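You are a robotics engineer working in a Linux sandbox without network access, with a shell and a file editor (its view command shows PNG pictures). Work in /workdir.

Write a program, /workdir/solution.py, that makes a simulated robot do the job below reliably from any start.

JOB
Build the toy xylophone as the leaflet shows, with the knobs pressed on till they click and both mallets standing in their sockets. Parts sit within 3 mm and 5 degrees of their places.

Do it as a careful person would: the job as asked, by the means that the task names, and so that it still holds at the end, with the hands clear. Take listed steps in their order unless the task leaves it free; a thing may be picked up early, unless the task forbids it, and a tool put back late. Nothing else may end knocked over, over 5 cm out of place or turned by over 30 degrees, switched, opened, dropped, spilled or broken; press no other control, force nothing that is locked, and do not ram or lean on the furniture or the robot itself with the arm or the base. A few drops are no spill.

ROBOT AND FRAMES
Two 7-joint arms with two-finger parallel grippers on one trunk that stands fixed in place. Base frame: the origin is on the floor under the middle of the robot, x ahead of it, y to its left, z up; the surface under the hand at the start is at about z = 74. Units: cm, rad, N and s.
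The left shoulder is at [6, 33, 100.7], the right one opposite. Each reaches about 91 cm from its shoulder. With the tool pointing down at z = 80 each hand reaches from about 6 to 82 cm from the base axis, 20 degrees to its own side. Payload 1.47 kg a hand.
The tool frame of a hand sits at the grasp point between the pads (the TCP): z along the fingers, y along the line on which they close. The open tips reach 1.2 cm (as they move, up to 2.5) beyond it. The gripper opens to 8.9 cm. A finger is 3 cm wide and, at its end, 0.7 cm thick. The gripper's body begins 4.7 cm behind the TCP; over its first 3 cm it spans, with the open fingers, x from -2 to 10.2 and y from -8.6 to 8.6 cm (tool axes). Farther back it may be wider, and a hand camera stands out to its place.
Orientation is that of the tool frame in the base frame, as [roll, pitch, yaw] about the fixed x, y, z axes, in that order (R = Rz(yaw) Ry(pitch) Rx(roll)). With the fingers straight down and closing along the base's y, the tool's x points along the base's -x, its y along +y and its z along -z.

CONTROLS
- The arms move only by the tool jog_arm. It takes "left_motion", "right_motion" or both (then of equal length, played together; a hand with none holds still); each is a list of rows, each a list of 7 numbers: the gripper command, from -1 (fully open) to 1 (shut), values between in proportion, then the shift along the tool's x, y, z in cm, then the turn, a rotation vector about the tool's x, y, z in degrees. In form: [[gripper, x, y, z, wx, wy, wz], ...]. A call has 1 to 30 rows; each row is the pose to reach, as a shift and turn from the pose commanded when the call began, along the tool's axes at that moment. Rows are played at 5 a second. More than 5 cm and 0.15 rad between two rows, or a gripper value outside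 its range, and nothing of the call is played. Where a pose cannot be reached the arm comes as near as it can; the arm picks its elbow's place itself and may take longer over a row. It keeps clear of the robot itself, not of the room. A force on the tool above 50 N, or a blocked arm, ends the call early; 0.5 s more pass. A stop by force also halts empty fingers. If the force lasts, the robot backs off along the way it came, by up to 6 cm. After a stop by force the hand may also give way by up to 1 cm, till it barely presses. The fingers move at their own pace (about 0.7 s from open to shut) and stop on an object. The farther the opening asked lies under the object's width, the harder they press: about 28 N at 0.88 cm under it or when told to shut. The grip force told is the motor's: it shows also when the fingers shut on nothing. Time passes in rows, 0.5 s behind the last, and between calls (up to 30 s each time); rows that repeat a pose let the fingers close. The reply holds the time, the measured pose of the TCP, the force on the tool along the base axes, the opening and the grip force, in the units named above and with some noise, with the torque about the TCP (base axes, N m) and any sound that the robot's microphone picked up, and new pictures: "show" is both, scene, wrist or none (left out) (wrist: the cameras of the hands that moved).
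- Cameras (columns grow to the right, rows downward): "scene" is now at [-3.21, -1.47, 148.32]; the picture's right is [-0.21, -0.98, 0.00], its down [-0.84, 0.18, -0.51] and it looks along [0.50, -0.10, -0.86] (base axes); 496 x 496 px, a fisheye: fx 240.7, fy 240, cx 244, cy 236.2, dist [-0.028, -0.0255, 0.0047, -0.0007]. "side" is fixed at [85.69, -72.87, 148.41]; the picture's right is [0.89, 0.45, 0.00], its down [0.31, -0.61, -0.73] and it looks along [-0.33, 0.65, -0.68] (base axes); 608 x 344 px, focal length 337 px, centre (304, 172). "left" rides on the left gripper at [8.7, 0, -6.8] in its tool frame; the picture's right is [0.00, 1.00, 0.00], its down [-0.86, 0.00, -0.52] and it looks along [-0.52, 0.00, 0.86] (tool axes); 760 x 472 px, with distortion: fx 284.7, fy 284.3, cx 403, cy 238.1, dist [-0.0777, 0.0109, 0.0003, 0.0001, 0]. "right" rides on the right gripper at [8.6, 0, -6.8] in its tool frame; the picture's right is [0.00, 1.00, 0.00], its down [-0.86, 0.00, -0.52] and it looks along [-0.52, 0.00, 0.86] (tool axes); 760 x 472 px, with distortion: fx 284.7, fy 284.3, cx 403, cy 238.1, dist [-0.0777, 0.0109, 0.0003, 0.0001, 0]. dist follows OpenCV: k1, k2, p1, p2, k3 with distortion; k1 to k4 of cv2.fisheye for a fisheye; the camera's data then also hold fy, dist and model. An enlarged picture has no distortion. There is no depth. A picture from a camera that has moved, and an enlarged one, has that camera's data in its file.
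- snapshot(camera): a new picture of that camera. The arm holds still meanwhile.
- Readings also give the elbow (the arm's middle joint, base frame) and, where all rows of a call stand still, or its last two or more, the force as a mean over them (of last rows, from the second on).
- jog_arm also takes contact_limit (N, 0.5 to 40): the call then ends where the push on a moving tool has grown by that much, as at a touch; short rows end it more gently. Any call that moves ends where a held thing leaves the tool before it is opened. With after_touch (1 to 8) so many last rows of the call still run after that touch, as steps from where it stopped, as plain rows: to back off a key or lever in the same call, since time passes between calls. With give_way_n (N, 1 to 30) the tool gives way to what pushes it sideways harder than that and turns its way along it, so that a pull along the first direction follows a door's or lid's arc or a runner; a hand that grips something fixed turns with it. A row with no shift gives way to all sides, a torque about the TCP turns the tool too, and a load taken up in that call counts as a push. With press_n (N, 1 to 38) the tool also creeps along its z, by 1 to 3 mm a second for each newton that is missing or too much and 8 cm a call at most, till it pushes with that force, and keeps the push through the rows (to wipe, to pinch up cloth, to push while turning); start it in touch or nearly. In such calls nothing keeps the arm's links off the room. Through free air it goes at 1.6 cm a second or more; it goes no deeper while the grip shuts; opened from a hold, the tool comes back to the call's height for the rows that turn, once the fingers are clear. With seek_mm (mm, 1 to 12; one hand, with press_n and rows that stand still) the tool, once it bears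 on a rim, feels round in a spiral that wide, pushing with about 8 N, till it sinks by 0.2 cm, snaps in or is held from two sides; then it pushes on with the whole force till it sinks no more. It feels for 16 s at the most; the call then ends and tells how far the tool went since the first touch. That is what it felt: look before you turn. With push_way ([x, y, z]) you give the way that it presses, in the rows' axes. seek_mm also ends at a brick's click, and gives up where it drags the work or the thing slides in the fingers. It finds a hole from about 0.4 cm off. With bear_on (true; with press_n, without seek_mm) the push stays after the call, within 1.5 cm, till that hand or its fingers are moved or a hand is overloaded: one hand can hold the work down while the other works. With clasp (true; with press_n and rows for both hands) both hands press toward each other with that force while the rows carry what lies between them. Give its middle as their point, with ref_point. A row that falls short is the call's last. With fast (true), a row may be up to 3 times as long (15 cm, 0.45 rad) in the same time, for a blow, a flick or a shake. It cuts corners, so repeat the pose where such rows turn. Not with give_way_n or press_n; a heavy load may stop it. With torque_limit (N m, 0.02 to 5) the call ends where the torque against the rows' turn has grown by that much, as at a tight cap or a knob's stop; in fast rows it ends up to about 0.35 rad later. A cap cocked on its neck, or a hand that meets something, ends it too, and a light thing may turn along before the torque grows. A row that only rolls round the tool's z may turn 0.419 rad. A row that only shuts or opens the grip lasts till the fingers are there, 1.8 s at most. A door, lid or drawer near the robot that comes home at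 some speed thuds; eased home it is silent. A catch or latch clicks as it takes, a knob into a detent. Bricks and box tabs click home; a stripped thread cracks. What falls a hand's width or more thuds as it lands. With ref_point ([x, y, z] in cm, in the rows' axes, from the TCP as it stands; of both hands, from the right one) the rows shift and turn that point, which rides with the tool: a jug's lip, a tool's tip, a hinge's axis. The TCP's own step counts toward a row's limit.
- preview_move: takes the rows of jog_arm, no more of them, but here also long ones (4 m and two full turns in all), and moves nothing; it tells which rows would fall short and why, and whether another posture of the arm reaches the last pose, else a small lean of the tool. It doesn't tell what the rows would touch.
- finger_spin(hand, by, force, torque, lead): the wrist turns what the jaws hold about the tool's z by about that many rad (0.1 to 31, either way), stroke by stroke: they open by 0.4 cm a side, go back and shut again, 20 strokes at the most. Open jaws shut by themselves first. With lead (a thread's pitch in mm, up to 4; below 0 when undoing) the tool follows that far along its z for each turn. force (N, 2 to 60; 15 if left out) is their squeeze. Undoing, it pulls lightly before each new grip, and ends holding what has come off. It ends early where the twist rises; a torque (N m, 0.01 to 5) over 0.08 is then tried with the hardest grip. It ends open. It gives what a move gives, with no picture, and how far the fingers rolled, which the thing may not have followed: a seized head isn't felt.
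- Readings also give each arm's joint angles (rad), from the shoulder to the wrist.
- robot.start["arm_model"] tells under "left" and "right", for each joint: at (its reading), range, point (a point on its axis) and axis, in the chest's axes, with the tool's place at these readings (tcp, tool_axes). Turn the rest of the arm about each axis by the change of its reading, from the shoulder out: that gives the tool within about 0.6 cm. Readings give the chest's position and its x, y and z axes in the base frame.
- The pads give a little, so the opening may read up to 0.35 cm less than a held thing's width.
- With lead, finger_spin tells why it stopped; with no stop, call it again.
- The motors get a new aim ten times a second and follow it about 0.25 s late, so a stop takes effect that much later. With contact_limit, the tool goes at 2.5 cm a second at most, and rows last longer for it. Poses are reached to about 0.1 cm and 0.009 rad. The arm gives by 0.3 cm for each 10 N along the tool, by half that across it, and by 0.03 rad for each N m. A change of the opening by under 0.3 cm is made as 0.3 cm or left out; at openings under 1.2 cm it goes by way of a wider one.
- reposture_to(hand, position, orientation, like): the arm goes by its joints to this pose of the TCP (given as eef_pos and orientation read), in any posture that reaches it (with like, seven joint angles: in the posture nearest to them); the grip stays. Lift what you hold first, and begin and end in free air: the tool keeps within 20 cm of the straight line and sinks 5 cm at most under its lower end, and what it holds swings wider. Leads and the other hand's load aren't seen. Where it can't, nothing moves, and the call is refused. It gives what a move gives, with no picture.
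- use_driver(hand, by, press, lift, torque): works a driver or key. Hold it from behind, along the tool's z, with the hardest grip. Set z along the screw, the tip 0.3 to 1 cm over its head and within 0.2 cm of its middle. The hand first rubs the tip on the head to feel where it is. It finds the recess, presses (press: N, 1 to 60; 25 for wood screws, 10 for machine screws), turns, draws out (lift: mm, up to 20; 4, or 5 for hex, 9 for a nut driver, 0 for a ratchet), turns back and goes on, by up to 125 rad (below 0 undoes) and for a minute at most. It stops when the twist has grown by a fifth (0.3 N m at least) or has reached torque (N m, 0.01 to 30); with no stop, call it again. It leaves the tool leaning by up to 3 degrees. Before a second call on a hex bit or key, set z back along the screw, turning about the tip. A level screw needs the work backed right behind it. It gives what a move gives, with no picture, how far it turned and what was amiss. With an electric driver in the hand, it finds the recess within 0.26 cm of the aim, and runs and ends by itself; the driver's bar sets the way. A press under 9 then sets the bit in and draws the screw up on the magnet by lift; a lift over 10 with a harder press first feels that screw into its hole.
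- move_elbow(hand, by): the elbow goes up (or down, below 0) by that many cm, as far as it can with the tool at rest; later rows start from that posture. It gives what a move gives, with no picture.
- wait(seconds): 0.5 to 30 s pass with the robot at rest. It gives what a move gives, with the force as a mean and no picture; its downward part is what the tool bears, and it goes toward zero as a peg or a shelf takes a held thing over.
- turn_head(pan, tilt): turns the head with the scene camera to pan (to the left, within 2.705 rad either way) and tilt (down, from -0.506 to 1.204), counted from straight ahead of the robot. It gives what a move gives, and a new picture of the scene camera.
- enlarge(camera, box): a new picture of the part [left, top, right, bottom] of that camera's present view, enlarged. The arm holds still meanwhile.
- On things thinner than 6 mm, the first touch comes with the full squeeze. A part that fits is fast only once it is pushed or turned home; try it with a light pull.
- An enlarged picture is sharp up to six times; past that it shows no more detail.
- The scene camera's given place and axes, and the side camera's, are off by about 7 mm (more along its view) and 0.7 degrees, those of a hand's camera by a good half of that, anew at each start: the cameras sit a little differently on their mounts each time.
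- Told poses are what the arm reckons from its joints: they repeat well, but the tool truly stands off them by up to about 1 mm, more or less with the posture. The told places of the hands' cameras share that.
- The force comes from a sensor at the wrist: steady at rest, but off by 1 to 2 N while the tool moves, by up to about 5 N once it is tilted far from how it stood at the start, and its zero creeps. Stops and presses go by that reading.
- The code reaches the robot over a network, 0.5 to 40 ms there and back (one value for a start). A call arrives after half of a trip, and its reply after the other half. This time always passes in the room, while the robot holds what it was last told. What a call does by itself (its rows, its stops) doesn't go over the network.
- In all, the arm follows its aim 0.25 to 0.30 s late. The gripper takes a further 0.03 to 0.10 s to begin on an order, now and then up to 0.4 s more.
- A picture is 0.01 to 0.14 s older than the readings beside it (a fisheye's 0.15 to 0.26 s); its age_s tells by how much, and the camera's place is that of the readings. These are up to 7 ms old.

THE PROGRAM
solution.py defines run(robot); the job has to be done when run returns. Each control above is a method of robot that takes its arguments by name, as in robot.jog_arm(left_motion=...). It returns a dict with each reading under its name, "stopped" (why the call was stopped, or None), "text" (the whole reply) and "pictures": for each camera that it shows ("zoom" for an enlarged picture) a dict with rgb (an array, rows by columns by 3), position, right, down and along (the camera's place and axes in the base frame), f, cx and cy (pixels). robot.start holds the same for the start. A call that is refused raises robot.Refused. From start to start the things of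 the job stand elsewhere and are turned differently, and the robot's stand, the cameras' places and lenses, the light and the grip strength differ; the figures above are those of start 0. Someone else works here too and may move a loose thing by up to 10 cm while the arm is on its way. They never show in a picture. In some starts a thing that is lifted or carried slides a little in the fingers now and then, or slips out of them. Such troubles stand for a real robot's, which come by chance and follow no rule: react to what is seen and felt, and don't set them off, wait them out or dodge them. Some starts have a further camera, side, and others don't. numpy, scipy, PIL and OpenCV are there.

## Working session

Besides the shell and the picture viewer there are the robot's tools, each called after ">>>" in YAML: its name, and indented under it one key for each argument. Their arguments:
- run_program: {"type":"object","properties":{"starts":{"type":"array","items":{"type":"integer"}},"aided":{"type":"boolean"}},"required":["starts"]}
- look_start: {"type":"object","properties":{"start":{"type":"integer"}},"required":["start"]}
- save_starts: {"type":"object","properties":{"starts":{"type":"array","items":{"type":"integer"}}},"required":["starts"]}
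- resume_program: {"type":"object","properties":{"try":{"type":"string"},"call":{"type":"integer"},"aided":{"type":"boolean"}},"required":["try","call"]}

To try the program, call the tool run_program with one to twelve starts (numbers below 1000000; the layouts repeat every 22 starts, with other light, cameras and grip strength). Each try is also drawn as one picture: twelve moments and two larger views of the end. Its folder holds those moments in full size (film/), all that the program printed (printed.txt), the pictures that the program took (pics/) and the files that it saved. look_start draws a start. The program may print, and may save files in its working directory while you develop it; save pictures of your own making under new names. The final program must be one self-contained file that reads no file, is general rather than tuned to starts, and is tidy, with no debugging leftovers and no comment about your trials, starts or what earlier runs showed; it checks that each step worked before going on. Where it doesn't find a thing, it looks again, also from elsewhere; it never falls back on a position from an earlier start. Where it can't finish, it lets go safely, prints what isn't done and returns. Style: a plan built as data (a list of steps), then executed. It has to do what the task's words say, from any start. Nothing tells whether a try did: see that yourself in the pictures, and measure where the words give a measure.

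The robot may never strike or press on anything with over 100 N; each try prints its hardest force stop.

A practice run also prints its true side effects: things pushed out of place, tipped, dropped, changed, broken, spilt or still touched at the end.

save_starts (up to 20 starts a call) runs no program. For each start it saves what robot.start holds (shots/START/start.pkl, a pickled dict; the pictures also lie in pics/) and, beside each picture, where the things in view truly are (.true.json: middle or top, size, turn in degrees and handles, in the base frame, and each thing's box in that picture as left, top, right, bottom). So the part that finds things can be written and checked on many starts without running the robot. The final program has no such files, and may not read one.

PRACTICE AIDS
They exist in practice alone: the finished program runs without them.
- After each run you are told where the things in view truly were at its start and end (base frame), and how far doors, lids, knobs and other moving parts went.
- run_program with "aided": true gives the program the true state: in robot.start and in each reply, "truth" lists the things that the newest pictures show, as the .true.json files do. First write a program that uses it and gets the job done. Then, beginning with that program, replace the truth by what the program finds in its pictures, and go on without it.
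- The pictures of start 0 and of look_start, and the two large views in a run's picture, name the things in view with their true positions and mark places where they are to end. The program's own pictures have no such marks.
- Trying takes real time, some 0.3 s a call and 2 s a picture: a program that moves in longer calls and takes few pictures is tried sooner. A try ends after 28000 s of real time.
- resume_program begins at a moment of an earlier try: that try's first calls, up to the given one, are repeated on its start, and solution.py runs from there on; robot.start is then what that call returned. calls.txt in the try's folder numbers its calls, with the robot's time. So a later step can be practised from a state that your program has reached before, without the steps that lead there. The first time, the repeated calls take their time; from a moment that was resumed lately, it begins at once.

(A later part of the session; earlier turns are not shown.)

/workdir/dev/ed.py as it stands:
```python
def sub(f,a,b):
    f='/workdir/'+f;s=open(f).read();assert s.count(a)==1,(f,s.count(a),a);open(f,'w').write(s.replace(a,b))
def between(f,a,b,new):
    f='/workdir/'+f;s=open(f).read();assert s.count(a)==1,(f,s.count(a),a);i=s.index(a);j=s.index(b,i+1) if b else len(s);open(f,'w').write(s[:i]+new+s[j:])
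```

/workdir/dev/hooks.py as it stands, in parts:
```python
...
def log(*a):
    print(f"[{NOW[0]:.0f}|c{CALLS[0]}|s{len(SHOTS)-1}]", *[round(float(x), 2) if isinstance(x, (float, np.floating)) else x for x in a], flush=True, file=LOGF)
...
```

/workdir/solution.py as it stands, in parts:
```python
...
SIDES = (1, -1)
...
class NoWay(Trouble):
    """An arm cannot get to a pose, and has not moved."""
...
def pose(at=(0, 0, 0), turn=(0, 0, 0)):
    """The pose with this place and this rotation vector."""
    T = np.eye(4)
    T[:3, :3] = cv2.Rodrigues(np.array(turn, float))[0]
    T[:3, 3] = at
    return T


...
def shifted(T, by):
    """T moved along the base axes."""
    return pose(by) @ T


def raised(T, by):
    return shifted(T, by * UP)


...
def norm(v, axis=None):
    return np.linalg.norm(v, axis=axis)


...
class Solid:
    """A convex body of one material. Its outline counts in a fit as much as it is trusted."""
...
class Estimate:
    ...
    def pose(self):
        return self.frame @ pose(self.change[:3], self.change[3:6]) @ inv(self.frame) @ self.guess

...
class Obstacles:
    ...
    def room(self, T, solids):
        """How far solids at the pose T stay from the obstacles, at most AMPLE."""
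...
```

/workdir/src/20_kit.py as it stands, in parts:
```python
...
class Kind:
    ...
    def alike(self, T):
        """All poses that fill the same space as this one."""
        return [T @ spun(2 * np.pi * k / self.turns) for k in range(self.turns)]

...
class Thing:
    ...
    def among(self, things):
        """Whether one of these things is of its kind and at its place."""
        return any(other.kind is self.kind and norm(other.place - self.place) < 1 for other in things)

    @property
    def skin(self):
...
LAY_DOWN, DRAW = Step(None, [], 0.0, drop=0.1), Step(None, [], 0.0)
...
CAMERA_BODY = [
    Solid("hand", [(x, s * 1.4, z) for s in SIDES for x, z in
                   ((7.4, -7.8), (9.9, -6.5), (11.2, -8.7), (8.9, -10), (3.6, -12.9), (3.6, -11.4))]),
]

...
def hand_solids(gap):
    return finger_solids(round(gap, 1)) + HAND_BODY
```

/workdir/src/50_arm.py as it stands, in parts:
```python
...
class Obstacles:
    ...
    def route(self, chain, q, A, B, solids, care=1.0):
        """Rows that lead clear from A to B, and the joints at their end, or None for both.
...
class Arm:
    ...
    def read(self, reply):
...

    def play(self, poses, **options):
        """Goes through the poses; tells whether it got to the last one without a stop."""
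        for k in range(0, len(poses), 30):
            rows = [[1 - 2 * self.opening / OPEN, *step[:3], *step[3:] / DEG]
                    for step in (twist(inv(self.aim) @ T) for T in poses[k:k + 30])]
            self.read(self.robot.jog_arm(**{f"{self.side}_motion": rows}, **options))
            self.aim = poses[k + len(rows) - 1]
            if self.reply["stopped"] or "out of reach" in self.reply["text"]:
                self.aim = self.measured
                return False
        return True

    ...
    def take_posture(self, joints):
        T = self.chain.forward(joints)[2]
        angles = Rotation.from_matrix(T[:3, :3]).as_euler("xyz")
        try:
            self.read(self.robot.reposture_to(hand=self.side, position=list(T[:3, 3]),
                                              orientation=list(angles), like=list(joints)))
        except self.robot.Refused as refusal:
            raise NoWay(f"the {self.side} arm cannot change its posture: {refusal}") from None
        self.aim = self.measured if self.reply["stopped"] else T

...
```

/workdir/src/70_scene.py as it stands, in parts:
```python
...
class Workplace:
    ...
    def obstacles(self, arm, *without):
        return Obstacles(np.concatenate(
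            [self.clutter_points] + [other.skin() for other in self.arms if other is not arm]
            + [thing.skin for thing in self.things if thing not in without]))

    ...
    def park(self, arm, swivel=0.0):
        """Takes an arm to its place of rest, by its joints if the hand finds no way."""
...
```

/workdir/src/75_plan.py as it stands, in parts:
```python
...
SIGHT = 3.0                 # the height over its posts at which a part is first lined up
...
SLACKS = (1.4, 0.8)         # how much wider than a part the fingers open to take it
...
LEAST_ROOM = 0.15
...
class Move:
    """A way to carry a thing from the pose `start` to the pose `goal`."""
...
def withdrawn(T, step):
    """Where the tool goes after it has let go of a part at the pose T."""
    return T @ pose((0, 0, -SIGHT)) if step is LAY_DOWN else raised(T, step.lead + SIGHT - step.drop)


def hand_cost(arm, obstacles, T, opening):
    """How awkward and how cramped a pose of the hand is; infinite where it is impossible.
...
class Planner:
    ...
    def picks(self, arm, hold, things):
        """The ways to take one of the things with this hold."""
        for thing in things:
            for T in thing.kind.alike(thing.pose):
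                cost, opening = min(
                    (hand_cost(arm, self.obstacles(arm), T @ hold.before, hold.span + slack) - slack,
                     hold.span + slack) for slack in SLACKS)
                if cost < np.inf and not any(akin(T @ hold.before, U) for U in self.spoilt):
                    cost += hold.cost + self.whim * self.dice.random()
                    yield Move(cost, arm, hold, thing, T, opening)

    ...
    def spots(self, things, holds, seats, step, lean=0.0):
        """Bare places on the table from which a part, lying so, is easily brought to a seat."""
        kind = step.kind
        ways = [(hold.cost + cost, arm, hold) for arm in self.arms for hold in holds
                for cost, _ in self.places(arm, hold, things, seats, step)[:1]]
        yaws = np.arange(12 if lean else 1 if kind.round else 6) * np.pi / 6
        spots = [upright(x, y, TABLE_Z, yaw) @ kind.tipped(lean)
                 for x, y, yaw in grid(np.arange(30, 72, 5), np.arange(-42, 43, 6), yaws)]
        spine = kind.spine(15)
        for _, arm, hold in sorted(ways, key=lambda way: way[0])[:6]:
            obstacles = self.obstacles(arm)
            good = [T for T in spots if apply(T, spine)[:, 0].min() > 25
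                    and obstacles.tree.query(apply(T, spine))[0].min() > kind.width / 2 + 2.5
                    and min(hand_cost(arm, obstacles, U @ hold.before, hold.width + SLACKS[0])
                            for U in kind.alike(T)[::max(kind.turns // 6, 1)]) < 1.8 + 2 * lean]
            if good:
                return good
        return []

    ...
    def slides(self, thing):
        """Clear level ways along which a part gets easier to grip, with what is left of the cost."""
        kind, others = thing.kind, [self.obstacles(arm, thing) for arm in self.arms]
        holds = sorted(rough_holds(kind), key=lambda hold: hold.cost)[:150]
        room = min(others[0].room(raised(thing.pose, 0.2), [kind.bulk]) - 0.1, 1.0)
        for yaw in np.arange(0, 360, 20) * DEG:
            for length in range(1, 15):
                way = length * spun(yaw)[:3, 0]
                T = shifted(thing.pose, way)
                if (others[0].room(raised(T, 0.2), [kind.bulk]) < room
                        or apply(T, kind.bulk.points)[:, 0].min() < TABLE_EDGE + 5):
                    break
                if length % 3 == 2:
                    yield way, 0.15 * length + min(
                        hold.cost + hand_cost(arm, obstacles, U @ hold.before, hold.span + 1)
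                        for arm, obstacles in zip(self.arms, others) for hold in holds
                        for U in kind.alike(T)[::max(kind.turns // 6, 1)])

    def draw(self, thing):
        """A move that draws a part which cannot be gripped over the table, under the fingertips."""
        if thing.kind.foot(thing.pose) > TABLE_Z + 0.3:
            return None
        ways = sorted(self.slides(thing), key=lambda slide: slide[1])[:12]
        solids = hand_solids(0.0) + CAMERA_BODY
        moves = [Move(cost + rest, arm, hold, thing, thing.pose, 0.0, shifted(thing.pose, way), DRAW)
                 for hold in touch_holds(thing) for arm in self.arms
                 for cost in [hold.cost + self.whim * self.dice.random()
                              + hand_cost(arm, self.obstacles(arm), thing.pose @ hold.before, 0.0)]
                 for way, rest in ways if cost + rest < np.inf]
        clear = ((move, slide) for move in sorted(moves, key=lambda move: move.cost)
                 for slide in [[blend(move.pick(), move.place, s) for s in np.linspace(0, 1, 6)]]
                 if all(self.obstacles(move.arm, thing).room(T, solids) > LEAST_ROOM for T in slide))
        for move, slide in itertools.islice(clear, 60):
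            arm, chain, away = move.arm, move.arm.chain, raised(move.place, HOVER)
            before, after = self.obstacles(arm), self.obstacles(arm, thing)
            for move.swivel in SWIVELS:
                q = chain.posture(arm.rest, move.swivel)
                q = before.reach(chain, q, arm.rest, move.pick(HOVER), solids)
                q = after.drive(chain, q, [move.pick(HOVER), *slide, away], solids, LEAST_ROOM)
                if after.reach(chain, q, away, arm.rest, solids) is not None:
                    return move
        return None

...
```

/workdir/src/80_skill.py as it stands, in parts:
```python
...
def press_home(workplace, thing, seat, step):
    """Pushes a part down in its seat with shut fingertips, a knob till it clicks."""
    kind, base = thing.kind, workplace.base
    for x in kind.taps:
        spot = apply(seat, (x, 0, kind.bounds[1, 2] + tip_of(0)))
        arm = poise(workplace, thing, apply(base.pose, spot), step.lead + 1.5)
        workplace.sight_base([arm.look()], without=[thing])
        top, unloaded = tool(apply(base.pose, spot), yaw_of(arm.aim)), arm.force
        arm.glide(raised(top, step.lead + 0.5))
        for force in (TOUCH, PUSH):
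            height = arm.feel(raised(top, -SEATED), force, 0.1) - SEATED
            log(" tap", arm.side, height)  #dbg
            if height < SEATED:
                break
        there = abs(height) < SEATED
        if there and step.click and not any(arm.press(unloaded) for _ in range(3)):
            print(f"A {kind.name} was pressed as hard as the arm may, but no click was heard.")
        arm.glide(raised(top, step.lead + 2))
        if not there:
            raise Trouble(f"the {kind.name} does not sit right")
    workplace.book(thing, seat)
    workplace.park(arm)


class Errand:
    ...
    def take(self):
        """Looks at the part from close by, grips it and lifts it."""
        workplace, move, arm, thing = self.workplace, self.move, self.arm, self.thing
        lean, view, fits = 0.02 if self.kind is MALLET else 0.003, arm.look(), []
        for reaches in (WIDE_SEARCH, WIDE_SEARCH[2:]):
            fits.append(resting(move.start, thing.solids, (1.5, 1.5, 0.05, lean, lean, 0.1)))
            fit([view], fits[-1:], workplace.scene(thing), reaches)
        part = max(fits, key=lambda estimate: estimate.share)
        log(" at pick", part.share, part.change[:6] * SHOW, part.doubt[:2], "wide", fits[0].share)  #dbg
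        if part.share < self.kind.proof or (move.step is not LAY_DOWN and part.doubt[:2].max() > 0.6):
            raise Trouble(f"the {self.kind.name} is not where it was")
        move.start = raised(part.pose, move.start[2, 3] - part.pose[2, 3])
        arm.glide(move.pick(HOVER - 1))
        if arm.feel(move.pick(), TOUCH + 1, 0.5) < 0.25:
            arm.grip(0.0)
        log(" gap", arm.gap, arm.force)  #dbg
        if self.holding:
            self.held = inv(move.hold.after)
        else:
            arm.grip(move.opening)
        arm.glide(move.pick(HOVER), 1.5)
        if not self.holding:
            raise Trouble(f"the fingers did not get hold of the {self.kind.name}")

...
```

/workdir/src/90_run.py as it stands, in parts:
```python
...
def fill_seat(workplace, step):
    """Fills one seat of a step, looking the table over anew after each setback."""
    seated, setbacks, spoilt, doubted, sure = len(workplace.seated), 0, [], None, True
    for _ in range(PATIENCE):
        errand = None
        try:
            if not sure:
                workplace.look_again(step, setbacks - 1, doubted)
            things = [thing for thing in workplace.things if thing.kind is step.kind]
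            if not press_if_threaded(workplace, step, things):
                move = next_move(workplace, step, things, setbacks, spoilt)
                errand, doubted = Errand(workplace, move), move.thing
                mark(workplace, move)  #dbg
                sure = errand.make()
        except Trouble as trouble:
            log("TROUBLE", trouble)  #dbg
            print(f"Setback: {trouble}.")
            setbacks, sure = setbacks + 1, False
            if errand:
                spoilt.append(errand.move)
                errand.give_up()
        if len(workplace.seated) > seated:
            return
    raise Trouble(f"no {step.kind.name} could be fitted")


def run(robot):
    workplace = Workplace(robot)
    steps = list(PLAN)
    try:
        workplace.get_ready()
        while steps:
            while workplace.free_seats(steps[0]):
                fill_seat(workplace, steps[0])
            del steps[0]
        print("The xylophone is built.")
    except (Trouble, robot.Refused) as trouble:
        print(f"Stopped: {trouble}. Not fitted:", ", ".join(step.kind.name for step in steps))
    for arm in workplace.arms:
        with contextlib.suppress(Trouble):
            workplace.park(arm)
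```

```bash
cd /workdir; cat src/70_scene.py
```

```text
# ---------------------------------------------------------------- the workplace

SURVEY_PLACES = ((58, 33), (77, 33), (73, 5), (53, 5))
SURVEY_SHIFTS = ((0, 0), (-6, 7), (-14, -5), (2, -7))
STUDY_SHIFTS = ((-12, 0), (-3, 11), (2, 0), (-3, -11))
WORK_AREA = np.arange(22, 101, 0.6), np.arange(-62, 66, 0.6)


class Workplace:
    """The two arms, and what is known of the table."""

    def __init__(self, robot):
        self.arms = [Arm(robot, side) for side in ("left", "right")]
        self.things, self.base, self.seated, self.barred = [], None, [], []
        self.clutter, self.clutter_points = Clutter(), np.zeros((0, 3))
        self.foreign = self.clutter

    def scene(self, *without):
        return [(thing.pose, thing.solids) for thing in self.things if thing not in without]

    def obstacles(self, arm, *without):
        return Obstacles(np.concatenate(
            [self.clutter_points] + [other.skin() for other in self.arms if other is not arm]
            + [thing.skin for thing in self.things if thing not in without]))

    def travel(self, arm, goal, held=None, load=()):
        """Takes a hand through free air; `load` is the bulk of what it holds.

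        An empty hand is not sent twice along a way on which it was stopped."""
        start = arm.aim
        if any(akin(A, start) and akin(B, goal) for A, B in self.barred):
            raise NoWay(f"the {arm.side} arm was stopped on this way before")
        solids = hand_solids(max(arm.gap, arm.opening)) + CAMERA_BODY + list(load)
        obstacles = self.obstacles(arm, held)
        for care in (1, 0.6, 0.2):
            rows, end = obstacles.route(arm.chain, arm.joints, start, goal, solids, care)
            if rows:
                if care < 1: log("  care", care)  #dbg
                if not arm.play(rows):
                    self.barred += [(start, goal)] * (held is None)
                    reason = arm.reply["stopped"] or "a pose was out of reach"
                    raise Trouble(f"the {arm.side} arm was stopped: {reason}")
                if np.abs(end - arm.joints).max() > 0.12: log("  joints off", end, arm.joints)  #dbg
                return
        raise NoWay(f"the {arm.side} arm finds no clear way")

    def park(self, arm, swivel=0.0):
        """Takes an arm to its place of rest, by its joints if the hand finds no way."""
        joints, solids = arm.chain.posture(arm.rest, swivel), hand_solids(arm.gap) + CAMERA_BODY
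        if apart(arm.aim, arm.rest)[0] > 1:
            with contextlib.suppress(NoWay):
                self.travel(arm, arm.rest)
        while np.abs(joints - arm.joints).max() > 0.05:
            way = self.obstacles(arm).swing(arm.chain, arm.joints, joints, solids)
            if len(way) != 1 or arm.aim[2, 3] < 109: log("  swing", arm.side, len(way), arm.joints, arm.aim[:3, 3])  #dbg
            if way or arm.aim[2, 3] > arm.rest[2, 3] - 1:
                for posture in way or [joints]:
                    arm.take_posture(posture)
                return
            self.travel(arm, arm.chain.drawn_in(shifted(arm.aim, (-1, 0, 3))))

    def look_down(self, arm, x, y, heights=(112,)):
        """A picture straight down, with the fingers shut out of the way; none if out of reach."""
        T = tool((0, 0, 0), 0, 31 * DEG)
        arm.opening = 0.0
        for z in heights:
            with contextlib.suppress(NoWay):
                self.travel(arm, arm.chain.drawn_in(shifted(T, (x, y, z) - (T @ CAMERA)[:3, 3])))
                return [arm.look()]
        return []

    def calibrate(self, arm, views):
        """Finds how the camera sits on the hand, from three pictures of the base."""
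        found = detect(views, BASE, BASE.solids)
        if not found:
            return False
        centre, close = found[0].place, []
        bearing = np.arctan2(*(centre - arm.chain.shoulder)[1::-1])
        arm.opening = OPEN
        for yaw in bearing + arm.chain.outward * np.array([105, 0, -105]) * DEG:
            aside = 3 * np.array([np.cos(yaw), np.sin(yaw)])
            self.travel(arm, arm.chain.drawn_in(tool((*centre[:2] + aside, TABLE_Z + 20), yaw)))
            close.append(arm.look())
        base = resting(found[0].pose, BASE.solids, (3, 3, 0.01, 0.001, 0.001, 0.3))
        mount = Estimate(np.eye(4), [0.5] * 3 + [0.005] * 3)
        fit(close, [base], [], (20, 12, 6, 3, 2), mount)
        log("mount", arm.side, twist(mount.pose) * [1, 1, 1, 57.3, 57.3, 57.3], base.pose[:3, 3], yaw_of(base.pose) / DEG, base.share)  #dbg
        views += close
        if base.share > 0.8:
            arm.mount = mount.pose
        for view in views:
            view.pose = view.told @ arm.mount
        return base.share > 0.8

    def map(self, views):
        self.clutter = Clutter()
        for view in views:
            self.clutter.carve(view)
        for thing in self.things:
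            self.clutter.erase(thing)
        self.clutter_points = self.clutter.points()

    def look_round(self, arm, attempt):
        """Pictures of an arm's side of the table, from other places at each attempt."""
        dx, dy = SURVEY_SHIFTS[attempt % len(SURVEY_SHIFTS)]
        return [view for x, y in SURVEY_PLACES
                for view in self.look_down(arm, x + dx, arm.chain.outward * (y + dy))]

    def take_stock(self, views):
        """Finds the base and all that stands upright on the table."""
        known, self.things = self.things, []
        for kind in (BASE, LEAFLET, HOLDER, *PARTS):
            if not self.missing(kind):
                continue
            solids = self.base.solids if kind is BASE and self.base else list(kind.solids)
            self.things += detect(
                views, kind, solids, self.things,
                [thing.pose for thing in known if thing.kind is kind and thing.tidy],
                [(self.base.pose @ seat, kind.solids) for seated, seat in self.seated
                 if seated is kind])[:self.missing(kind)]
            if not self.things:
                self.things = known
                raise Trouble("the base was not found")
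            self.base = self.things[0]
        log("stock", [k.name for k in (BASE, LEAFLET, HOLDER, *PARTS) if self.missing(k)], "base", self.base.share, [(t.kind.name, t.place[:2].round(1)) for t in self.things if known and not any(o.kind is t.kind and norm(o.place - t.place) < 1 for o in known)])  #dbg

    def get_ready(self):
        """Calibrates both cameras and takes stock."""
        views = []
        for arm in self.arms:
            arm.take_posture(arm.chain.posture(arm.rest))
        for arm in self.arms:
            own = [arm.look()]
            for attempt in range(len(SURVEY_SHIFTS)):
                self.clutter_points = np.zeros((0, 3))
                own += self.look_round(arm, attempt)
                self.map(views + own)
                if self.calibrate(arm, own):
                    break
            else:
                raise Trouble("the base was not found")
            self.park(arm)
            views += own
        self.take_stock(views)
        self.map(views)
        self.foreign = self.clutter

    def sight_base(self, views, *parts, without=()):
        """Fits the base anew, and with it the estimates of some parts; gives its seen pose.

        Where neither of its ends shows, it is taken not to have moved lengthwise."""
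        base = self.base
        for lengthwise in (1, 0.01):
            seen = Estimate(base.pose, (lengthwise, 1, 0.1, 0.003, 0.003, 0.05), base.solids)
            fit(views, [*parts, seen], self.scene(base, *without), WIDE_SEARCH)
            log("  base", seen.share, seen.change[:3], seen.doubt[0])  #dbg
            if seen.doubt[0] < 0.08 or abs(seen.change[1]) > 0.6:
                break
        if seen.share < BASE.proof:
            raise Trouble("the base is not where it was")
        base.pose = upright(*seen.pose[:2, 3], TABLE_Z, yaw_of(seen.pose))
        return seen.pose

    def find(self, views, kind, poses):
        """Locates a part; where other things stood from the first, it takes more to believe it."""
        merit, T = locate(views, kind, self.scene(), poses)
        return merit - 0.2 * self.foreign.covers(apply(T, kind.bulk.centre)), T

    def study(self, kind, guess, survey):
        """Looks at a part from all round, to locate it better."""
        place = apply(guess, kind.bulk.centre)
        arm = self.arms[int(place[1] < 0)]
        heights = np.array([98, 104]) + 0.55 * kind.bounds[1, 2]
        close = [view for dx, dy in STUDY_SHIFTS
                 for view in self.look_down(arm, place[0] + dx, place[1] + dy, heights)]
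        self.park(arm)
        if close and self.base.solids[0].distance(apply(inv(self.base.pose), place)) < 8:
            with contextlib.suppress(Trouble):
                self.sight_base(close)
        views = nearest(close + survey, place)
        around = [at + np.arange(-3, 3, 0.3) for at in place[:2]]
        place = (suspects(views, kind, self.scene(), *around) + [place])[0]
        return self.find(views, kind, [guess, *attitudes(views, kind, place)])

    def search(self, step, survey, guesses):
        """Looks for the missing parts of a step on the table and on the xylophone."""
        kind, studied = step.kind, []
        fitted = [Thing(kind, self.base.pose @ seat, []) for seated, seat in self.seated
                  if seated is kind]
        starts = [(apply(T, kind.bulk.centre), [T]) for T in guesses + self.free_seats(step)]
        starts += [(place, attitudes(nearest(survey, place), kind, place))
                   for place in suspects(survey, kind, self.scene(), *WORK_AREA)]
        leads = [self.find(nearest(survey, place), kind, poses) for place, poses in starts if poses]
        leads.sort(key=lambda lead: -lead[0])
        log(" leads", *[f"{m:.2f}@{apply(T, kind.bulk.centre).round(0)}" for m, T in leads[:8]])  #dbg
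        for merit, T in leads:
            if not self.missing(kind) or merit < 0.3 or len(studied) > kind.count:
                break
            rough = Thing(kind, T, kind.solids)
            if not rough.among(studied + self.things + fitted):
                studied.append(rough)
                merit, T = self.study(kind, T, survey)
                thing = Thing(kind, T, kind.solids)
                log(" study", rough.place, "merit", merit, thing.place, "tilt", np.arccos(min(1, T[2, 2])) / DEG, "yaw", yaw_of(T) / DEG, "tidy", thing.tidy, true_of(kind, thing.place))  #dbg
                if merit > kind.proof and not thing.among(self.things + fitted):
                    self.things.append(thing)

    def look_again(self, step, attempt, doubted=None):
        """Looks the table over anew; of this step's parts it trusts only those that lie as before.

        Other things that it misses are still kept clear of."""
        survey = []
        for arm in self.arms:
            self.park(arm)
        for arm in self.arms:
            survey += [arm.look(), *self.look_round(arm, attempt)]
            self.park(arm)
        known = list(self.things)
        trusted = [thing for thing in known if thing.tidy and thing is not doubted]
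        self.take_stock(survey)
        unsure = [thing for thing in self.things if thing.kind is step.kind and not thing.among(trusted)]
        self.things = [thing for thing in self.things if thing not in unsure]
        for thing in [thing for thing in known if not thing.among(self.things + unsure)]:
            if self.missing(thing.kind):
                (unsure if thing.kind is step.kind else self.things).append(thing)
        self.map(survey)
        if self.missing(step.kind):
            self.search(step, survey, [thing.pose for thing in unsure])
            self.map(survey)

    def missing(self, kind):
        """How many things of a kind are neither fitted nor found."""
        return (kind.count - sum(thing.kind is kind for thing in self.things)
                - sum(seated is kind for seated, _ in self.seated))

    def free_seats(self, step):
        """The poses of the seats of a step that are still empty."""
        return [self.base.pose @ seat for seat in step.seats if not any(
            kind is step.kind and norm((seat - taken)[:3, 3]) < 1 for kind, taken in self.seated)]

    def book(self, thing, seat):
        """From now on a part belongs to the base, though it sits there with some play."""
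        self.things.remove(thing)
        self.seated.append((thing.kind, seat))
        self.base.solids += [solid.moved(seat, trust=0.35) for solid in thing.solids]
```

```bash
cd /workdir; grep -h "heard: snap" runs/02[04]_*/log.txt | sed 's/.*\] \[//' | awk '{print $NF}' | tr -d ']' | sort -n | awk '{a[NR]=$1} END{print NR, a[1],a[2],a[3],a[int(NR/2)],a[NR-2],a[NR-1],a[NR]}'
python3 - <<'E'
exec(open('dev/ed.py').read())
f='src/70_scene.py'
sub(f,'''            rows, end = obstacles.route(arm.chain, arm.joints, start, goal, solids, care)
            if rows:
''','''            if rows := obstacles.route(arm.chain, arm.joints, start, goal, solids, care)[0]:
''')
sub(f,'''                if np.abs(end - arm.joints).max() > 0.12: log("  joints off", end, arm.joints)  #dbg
''','')
f='src/50_arm.py'
sub(f,'''    def play(self, poses, **options):
''','''    def call(self, control, **arguments):
        try:
            self.read(control(**arguments))
        except self.robot.Refused as refusal:
            raise NoWay(f"a move of the {self.side} arm was refused: {refusal}") from None

    def play(self, poses, **options):
''')
sub(f,'''            self.read(self.robot.jog_arm(**{f"{self.side}_motion": rows}, **options))
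''','''            self.call(self.robot.jog_arm, **{f"{self.side}_motion": rows}, **options)
''')
between(f,'''        try:
            self.read(self.robot.reposture_to''','''        self.aim = self.measured if''','''        self.call(self.robot.reposture_to, hand=self.side, position=list(T[:3, 3]),
                  orientation=list(angles), like=list(joints))
''')
f='src/80_skill.py'
sub(f,'''            print(f"A {kind.name} was pressed as hard as the arm may, but no click was heard.")
''','''            workplace.flaws.append(f"a {kind.name} did not click under the hardest push")
''')
f='src/70_scene.py'
sub(f,'''        self.things, self.base, self.seated, self.barred = [], None, [], []
''','''        self.things, self.base, self.seated, self.barred, self.flaws = [], None, [], [], []
''')
f='src/90_run.py'
between(f,'''        print("The xylophone is built.")''',None,'''    except Trouble as trouble:
        names = ", ".join(step.kind.name for step in steps)
        workplace.flaws.append(f"{trouble}; still to be fitted: {names}")
    for arm in workplace.arms:
        with contextlib.suppress(Trouble):
            workplace.park(arm)
    print("\\n".join(f"Not done: {flaw}." for flaw in workplace.flaws) or "The xylophone is built.")
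''')
E
dev/build.sh final; awk 'length>100{print FILENAME": "FNR": "length}' solution.py; grep -n -E "\blog\(|mark\(|VERBOSE|note\(|keep\(|fitted\(|dbg|true_|SHOW|open\(" solution.py; tail -22 solution.py
```

```text
92    19.5 29.3 29.3 30.1
2081 solution.py
solution.py: 298: 102
solution.py: 419: 102
solution.py: 1455: 105
solution.py: 1596: 101
solution.py: 1629: 101
solution.py: 1733: 101
solution.py: 1756: 101
solution.py: 1763: 101
solution.py: 1879: 102
459:    r, g, b = np.moveaxis(np.log(np.maximum(np.asarray(rgb, np.float32), 0) + 8), -1, 0)
                errand.give_up()
        if len(workplace.seated) > seated:
            return
    raise Trouble(f"no {step.kind.name} could be fitted")


def run(robot):
    workplace = Workplace(robot)
    steps = list(PLAN)
    try:
        workplace.get_ready()
        while steps:
            while workplace.free_seats(steps[0]):
                fill_seat(workplace, steps[0])
            del steps[0]
    except Trouble as trouble:
        names = ", ".join(step.kind.name for step in steps)
        workplace.flaws.append(f"{trouble}; still to be fitted: {names}")
    for arm in workplace.arms:
        with contextlib.suppress(Trouble):
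            workplace.park(arm)
    print("\n".join(f"Not done: {flaw}." for flaw in workplace.flaws) or "The xylophone is built.")
```

```bash
cd /workdir; python3 - <<'E'
exec(open('dev/ed.py').read())
sub('src/20_kit.py','''        return any(other.kind is self.kind and norm(other.place - self.place) < 1 for other in things)
''','''        return any(norm(other.place - self.place) < 1 for other in things if other.kind is self.kind)
'''.replace("        return any(norm(other.place - self.place) < 1 for other in things if other.kind is self.kind)\n","        return any(other.kind is self.kind and norm(other.place - self.place) < 1\n                   for other in things)\n"))
sub('src/20_kit.py','''    Solid("hand", [(x, s * 1.4, z) for s in SIDES for x, z in
                   ((7.4, -7.8), (9.9, -6.5), (11.2, -8.7), (8.9, -10), (3.6, -12.9), (3.6, -11.4))]),
''','''    Solid("hand", [(x, s * 1.4, z) for s in SIDES for x, z in (
        (7.4, -7.8), (9.9, -6.5), (11.2, -8.7), (8.9, -10), (3.6, -12.9), (3.6, -11.4))]),
''')
sub('src/70_scene.py','''        unsure = [thing for thing in self.things if thing.kind is step.kind and not thing.among(trusted)]
''','''        unsure = [thing for thing in self.things
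                  if thing.kind is step.kind and not thing.among(trusted)]
''')
f='src/75_plan.py'
sub(f,'''    return T @ pose((0, 0, -SIGHT)) if step is LAY_DOWN else raised(T, step.lead + SIGHT - step.drop)
''','''    if step is LAY_DOWN:
        return T @ pose((0, 0, -SIGHT))
    return raised(T, step.lead + SIGHT - step.drop)
''')
sub(f,'''                cost, opening = min(
                    (hand_cost(arm, self.obstacles(arm), T @ hold.before, hold.span + slack) - slack,
                     hold.span + slack) for slack in SLACKS)
''','''                obstacles = self.obstacles(arm)
                cost, opening = min(
                    (hand_cost(arm, obstacles, T @ hold.before, hold.span + slack) - slack,
                     hold.span + slack) for slack in SLACKS)
''')
sub(f,'''        for thing in things:
            for T in thing.kind.alike(thing.pose):
                obstacles = self.obstacles(arm)
''','''        obstacles = self.obstacles(arm)
        for thing in things:
            for T in thing.kind.alike(thing.pose):
''')
sub(f,'''"""Clear level ways along which a part gets easier to grip, with what is left of the cost."""''','''"""Clear level ways along which a part gets easier to grip, with the cost that is left."""''')
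sub(f,'''        moves = [Move(cost + rest, arm, hold, thing, thing.pose, 0.0, shifted(thing.pose, way), DRAW)
''','''        moves = [Move(cost + rest, arm, hold, thing, start, 0.0, shifted(start, way), DRAW)
''')
sub(f,'''        solids = hand_solids(0.0) + CAMERA_BODY
        moves =''','''        start, solids = thing.pose, hand_solids(0.0) + CAMERA_BODY
        moves =''')
sub(f,'''hand_cost(arm, self.obstacles(arm), thing.pose @ hold.before, 0.0)]''','''hand_cost(arm, self.obstacles(arm), start @ hold.before, 0.0)]''')
sub(f,'''                 if all(self.obstacles(move.arm, thing).room(T, solids) > LEAST_ROOM for T in slide))
''','''                 if all(self.obstacles(move.arm, thing).room(T, solids) > LEAST_ROOM
                        for T in slide))
''')
sub('src/80_skill.py','''        if part.share < self.kind.proof or (move.step is not LAY_DOWN and part.doubt[:2].max() > 0.6):
''','''        vague = move.step is not LAY_DOWN and part.doubt[:2].max() > 0.6
        if vague or part.share < self.kind.proof:
''')
E
dev/build.sh dev/run_b.py; timeout 400 python3 dev/tplan.py 10 0; dev/build.sh final; awk 'length>100{print FILENAME": "FNR": "length}' solution.py
python3 - <<'E'
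import ast,builtins,re
src=open('/workdir/solution.py').read();t=ast.parse(src)
top=set()
for n in t.body:
    if isinstance(n,(ast.FunctionDef,ast.ClassDef)): top.add(n.name)
    elif isinstance(n,(ast.Import,ast.ImportFrom)): top|={a.asname or a.name for a in n.names}
    elif isinstance(n,ast.Assign): top|={x.id for tg in n.targets for x in ast.walk(tg) if isinstance(x,ast.Name)}
loads={x.id for x in ast.walk(t) if isinstance(x,ast.Name) and isinstance(x.ctx,ast.Load)}
stores={x.id for x in ast.walk(t) if isinstance(x,ast.Name) and isinstance(x.ctx,ast.Store)}|{a.arg for a in ast.walk(t) if isinstance(a,ast.arg)}|{f.name for f in ast.walk(t) if isinstance(f,ast.FunctionDef)}|{h.name for h in ast.walk(t) if isinstance(h,ast.ExceptHandler)}
print('unused top',top-loads);print('undefined',loads-top-stores-set(dir(builtins)))
attrs={x.attr for x in ast.walk(t) if isinstance(x,ast.Attribute) and isinstance(x.ctx,ast.Load)}
for c in t.body:
    if isinstance(c,ast.ClassDef):
        for f in c.body:
            if isinstance(f,ast.FunctionDef) and f.name not in attrs and not f.name.startswith('__'): print('unused method',c.name,f.name)
print('attrs never read',{x.attr for x in ast.walk(t) if isinstance(x,ast.Attribute) and isinstance(x.ctx,ast.Store)}-attrs)
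for f in ast.walk(t):
    if isinstance(f,ast.FunctionDef):
        s={x.id for x in ast.walk(f) if isinstance(x,ast.Name) and isinstance(x.ctx,ast.Store)}|{a.arg for a in f.args.args};l={x.id for x in ast.walk(f) if isinstance(x,ast.Name) and isinstance(x.ctx,ast.Load)}
        if s-l-{'_','self'}: print('unused local',f.name,s-l-{'_','self'})
        bad=l-s-top-set(dir(builtins))-{a.arg for g in ast.walk(f) if isinstance(g,(ast.Lambda,ast.FunctionDef)) for a in g.args.args+g.args.kwonlyargs+[x for x in (g.args.vararg,g.args.kwarg) if x]}-{g.name for g in ast.walk(f) if isinstance(g,(ast.FunctionDef,ast.ExceptHandler))}
        if bad: print('free',f.name,bad)
E
```

```text
2165 solution.py
10 15s gree l c7 p20 o-2 | teal r c7 p10 o-0 | blue r c11 p40 o1 8s
0 11s yell l c8 p40 o-1 k-22 >50,24
2088 solution.py
unused top {'run'}
undefined set()
attrs never read set()
free judged {'kind', 'scene', 'views'}
```

```bash
cd /workdir; cp solution.py dev/final_v1.py
```

```text
(no output)
```

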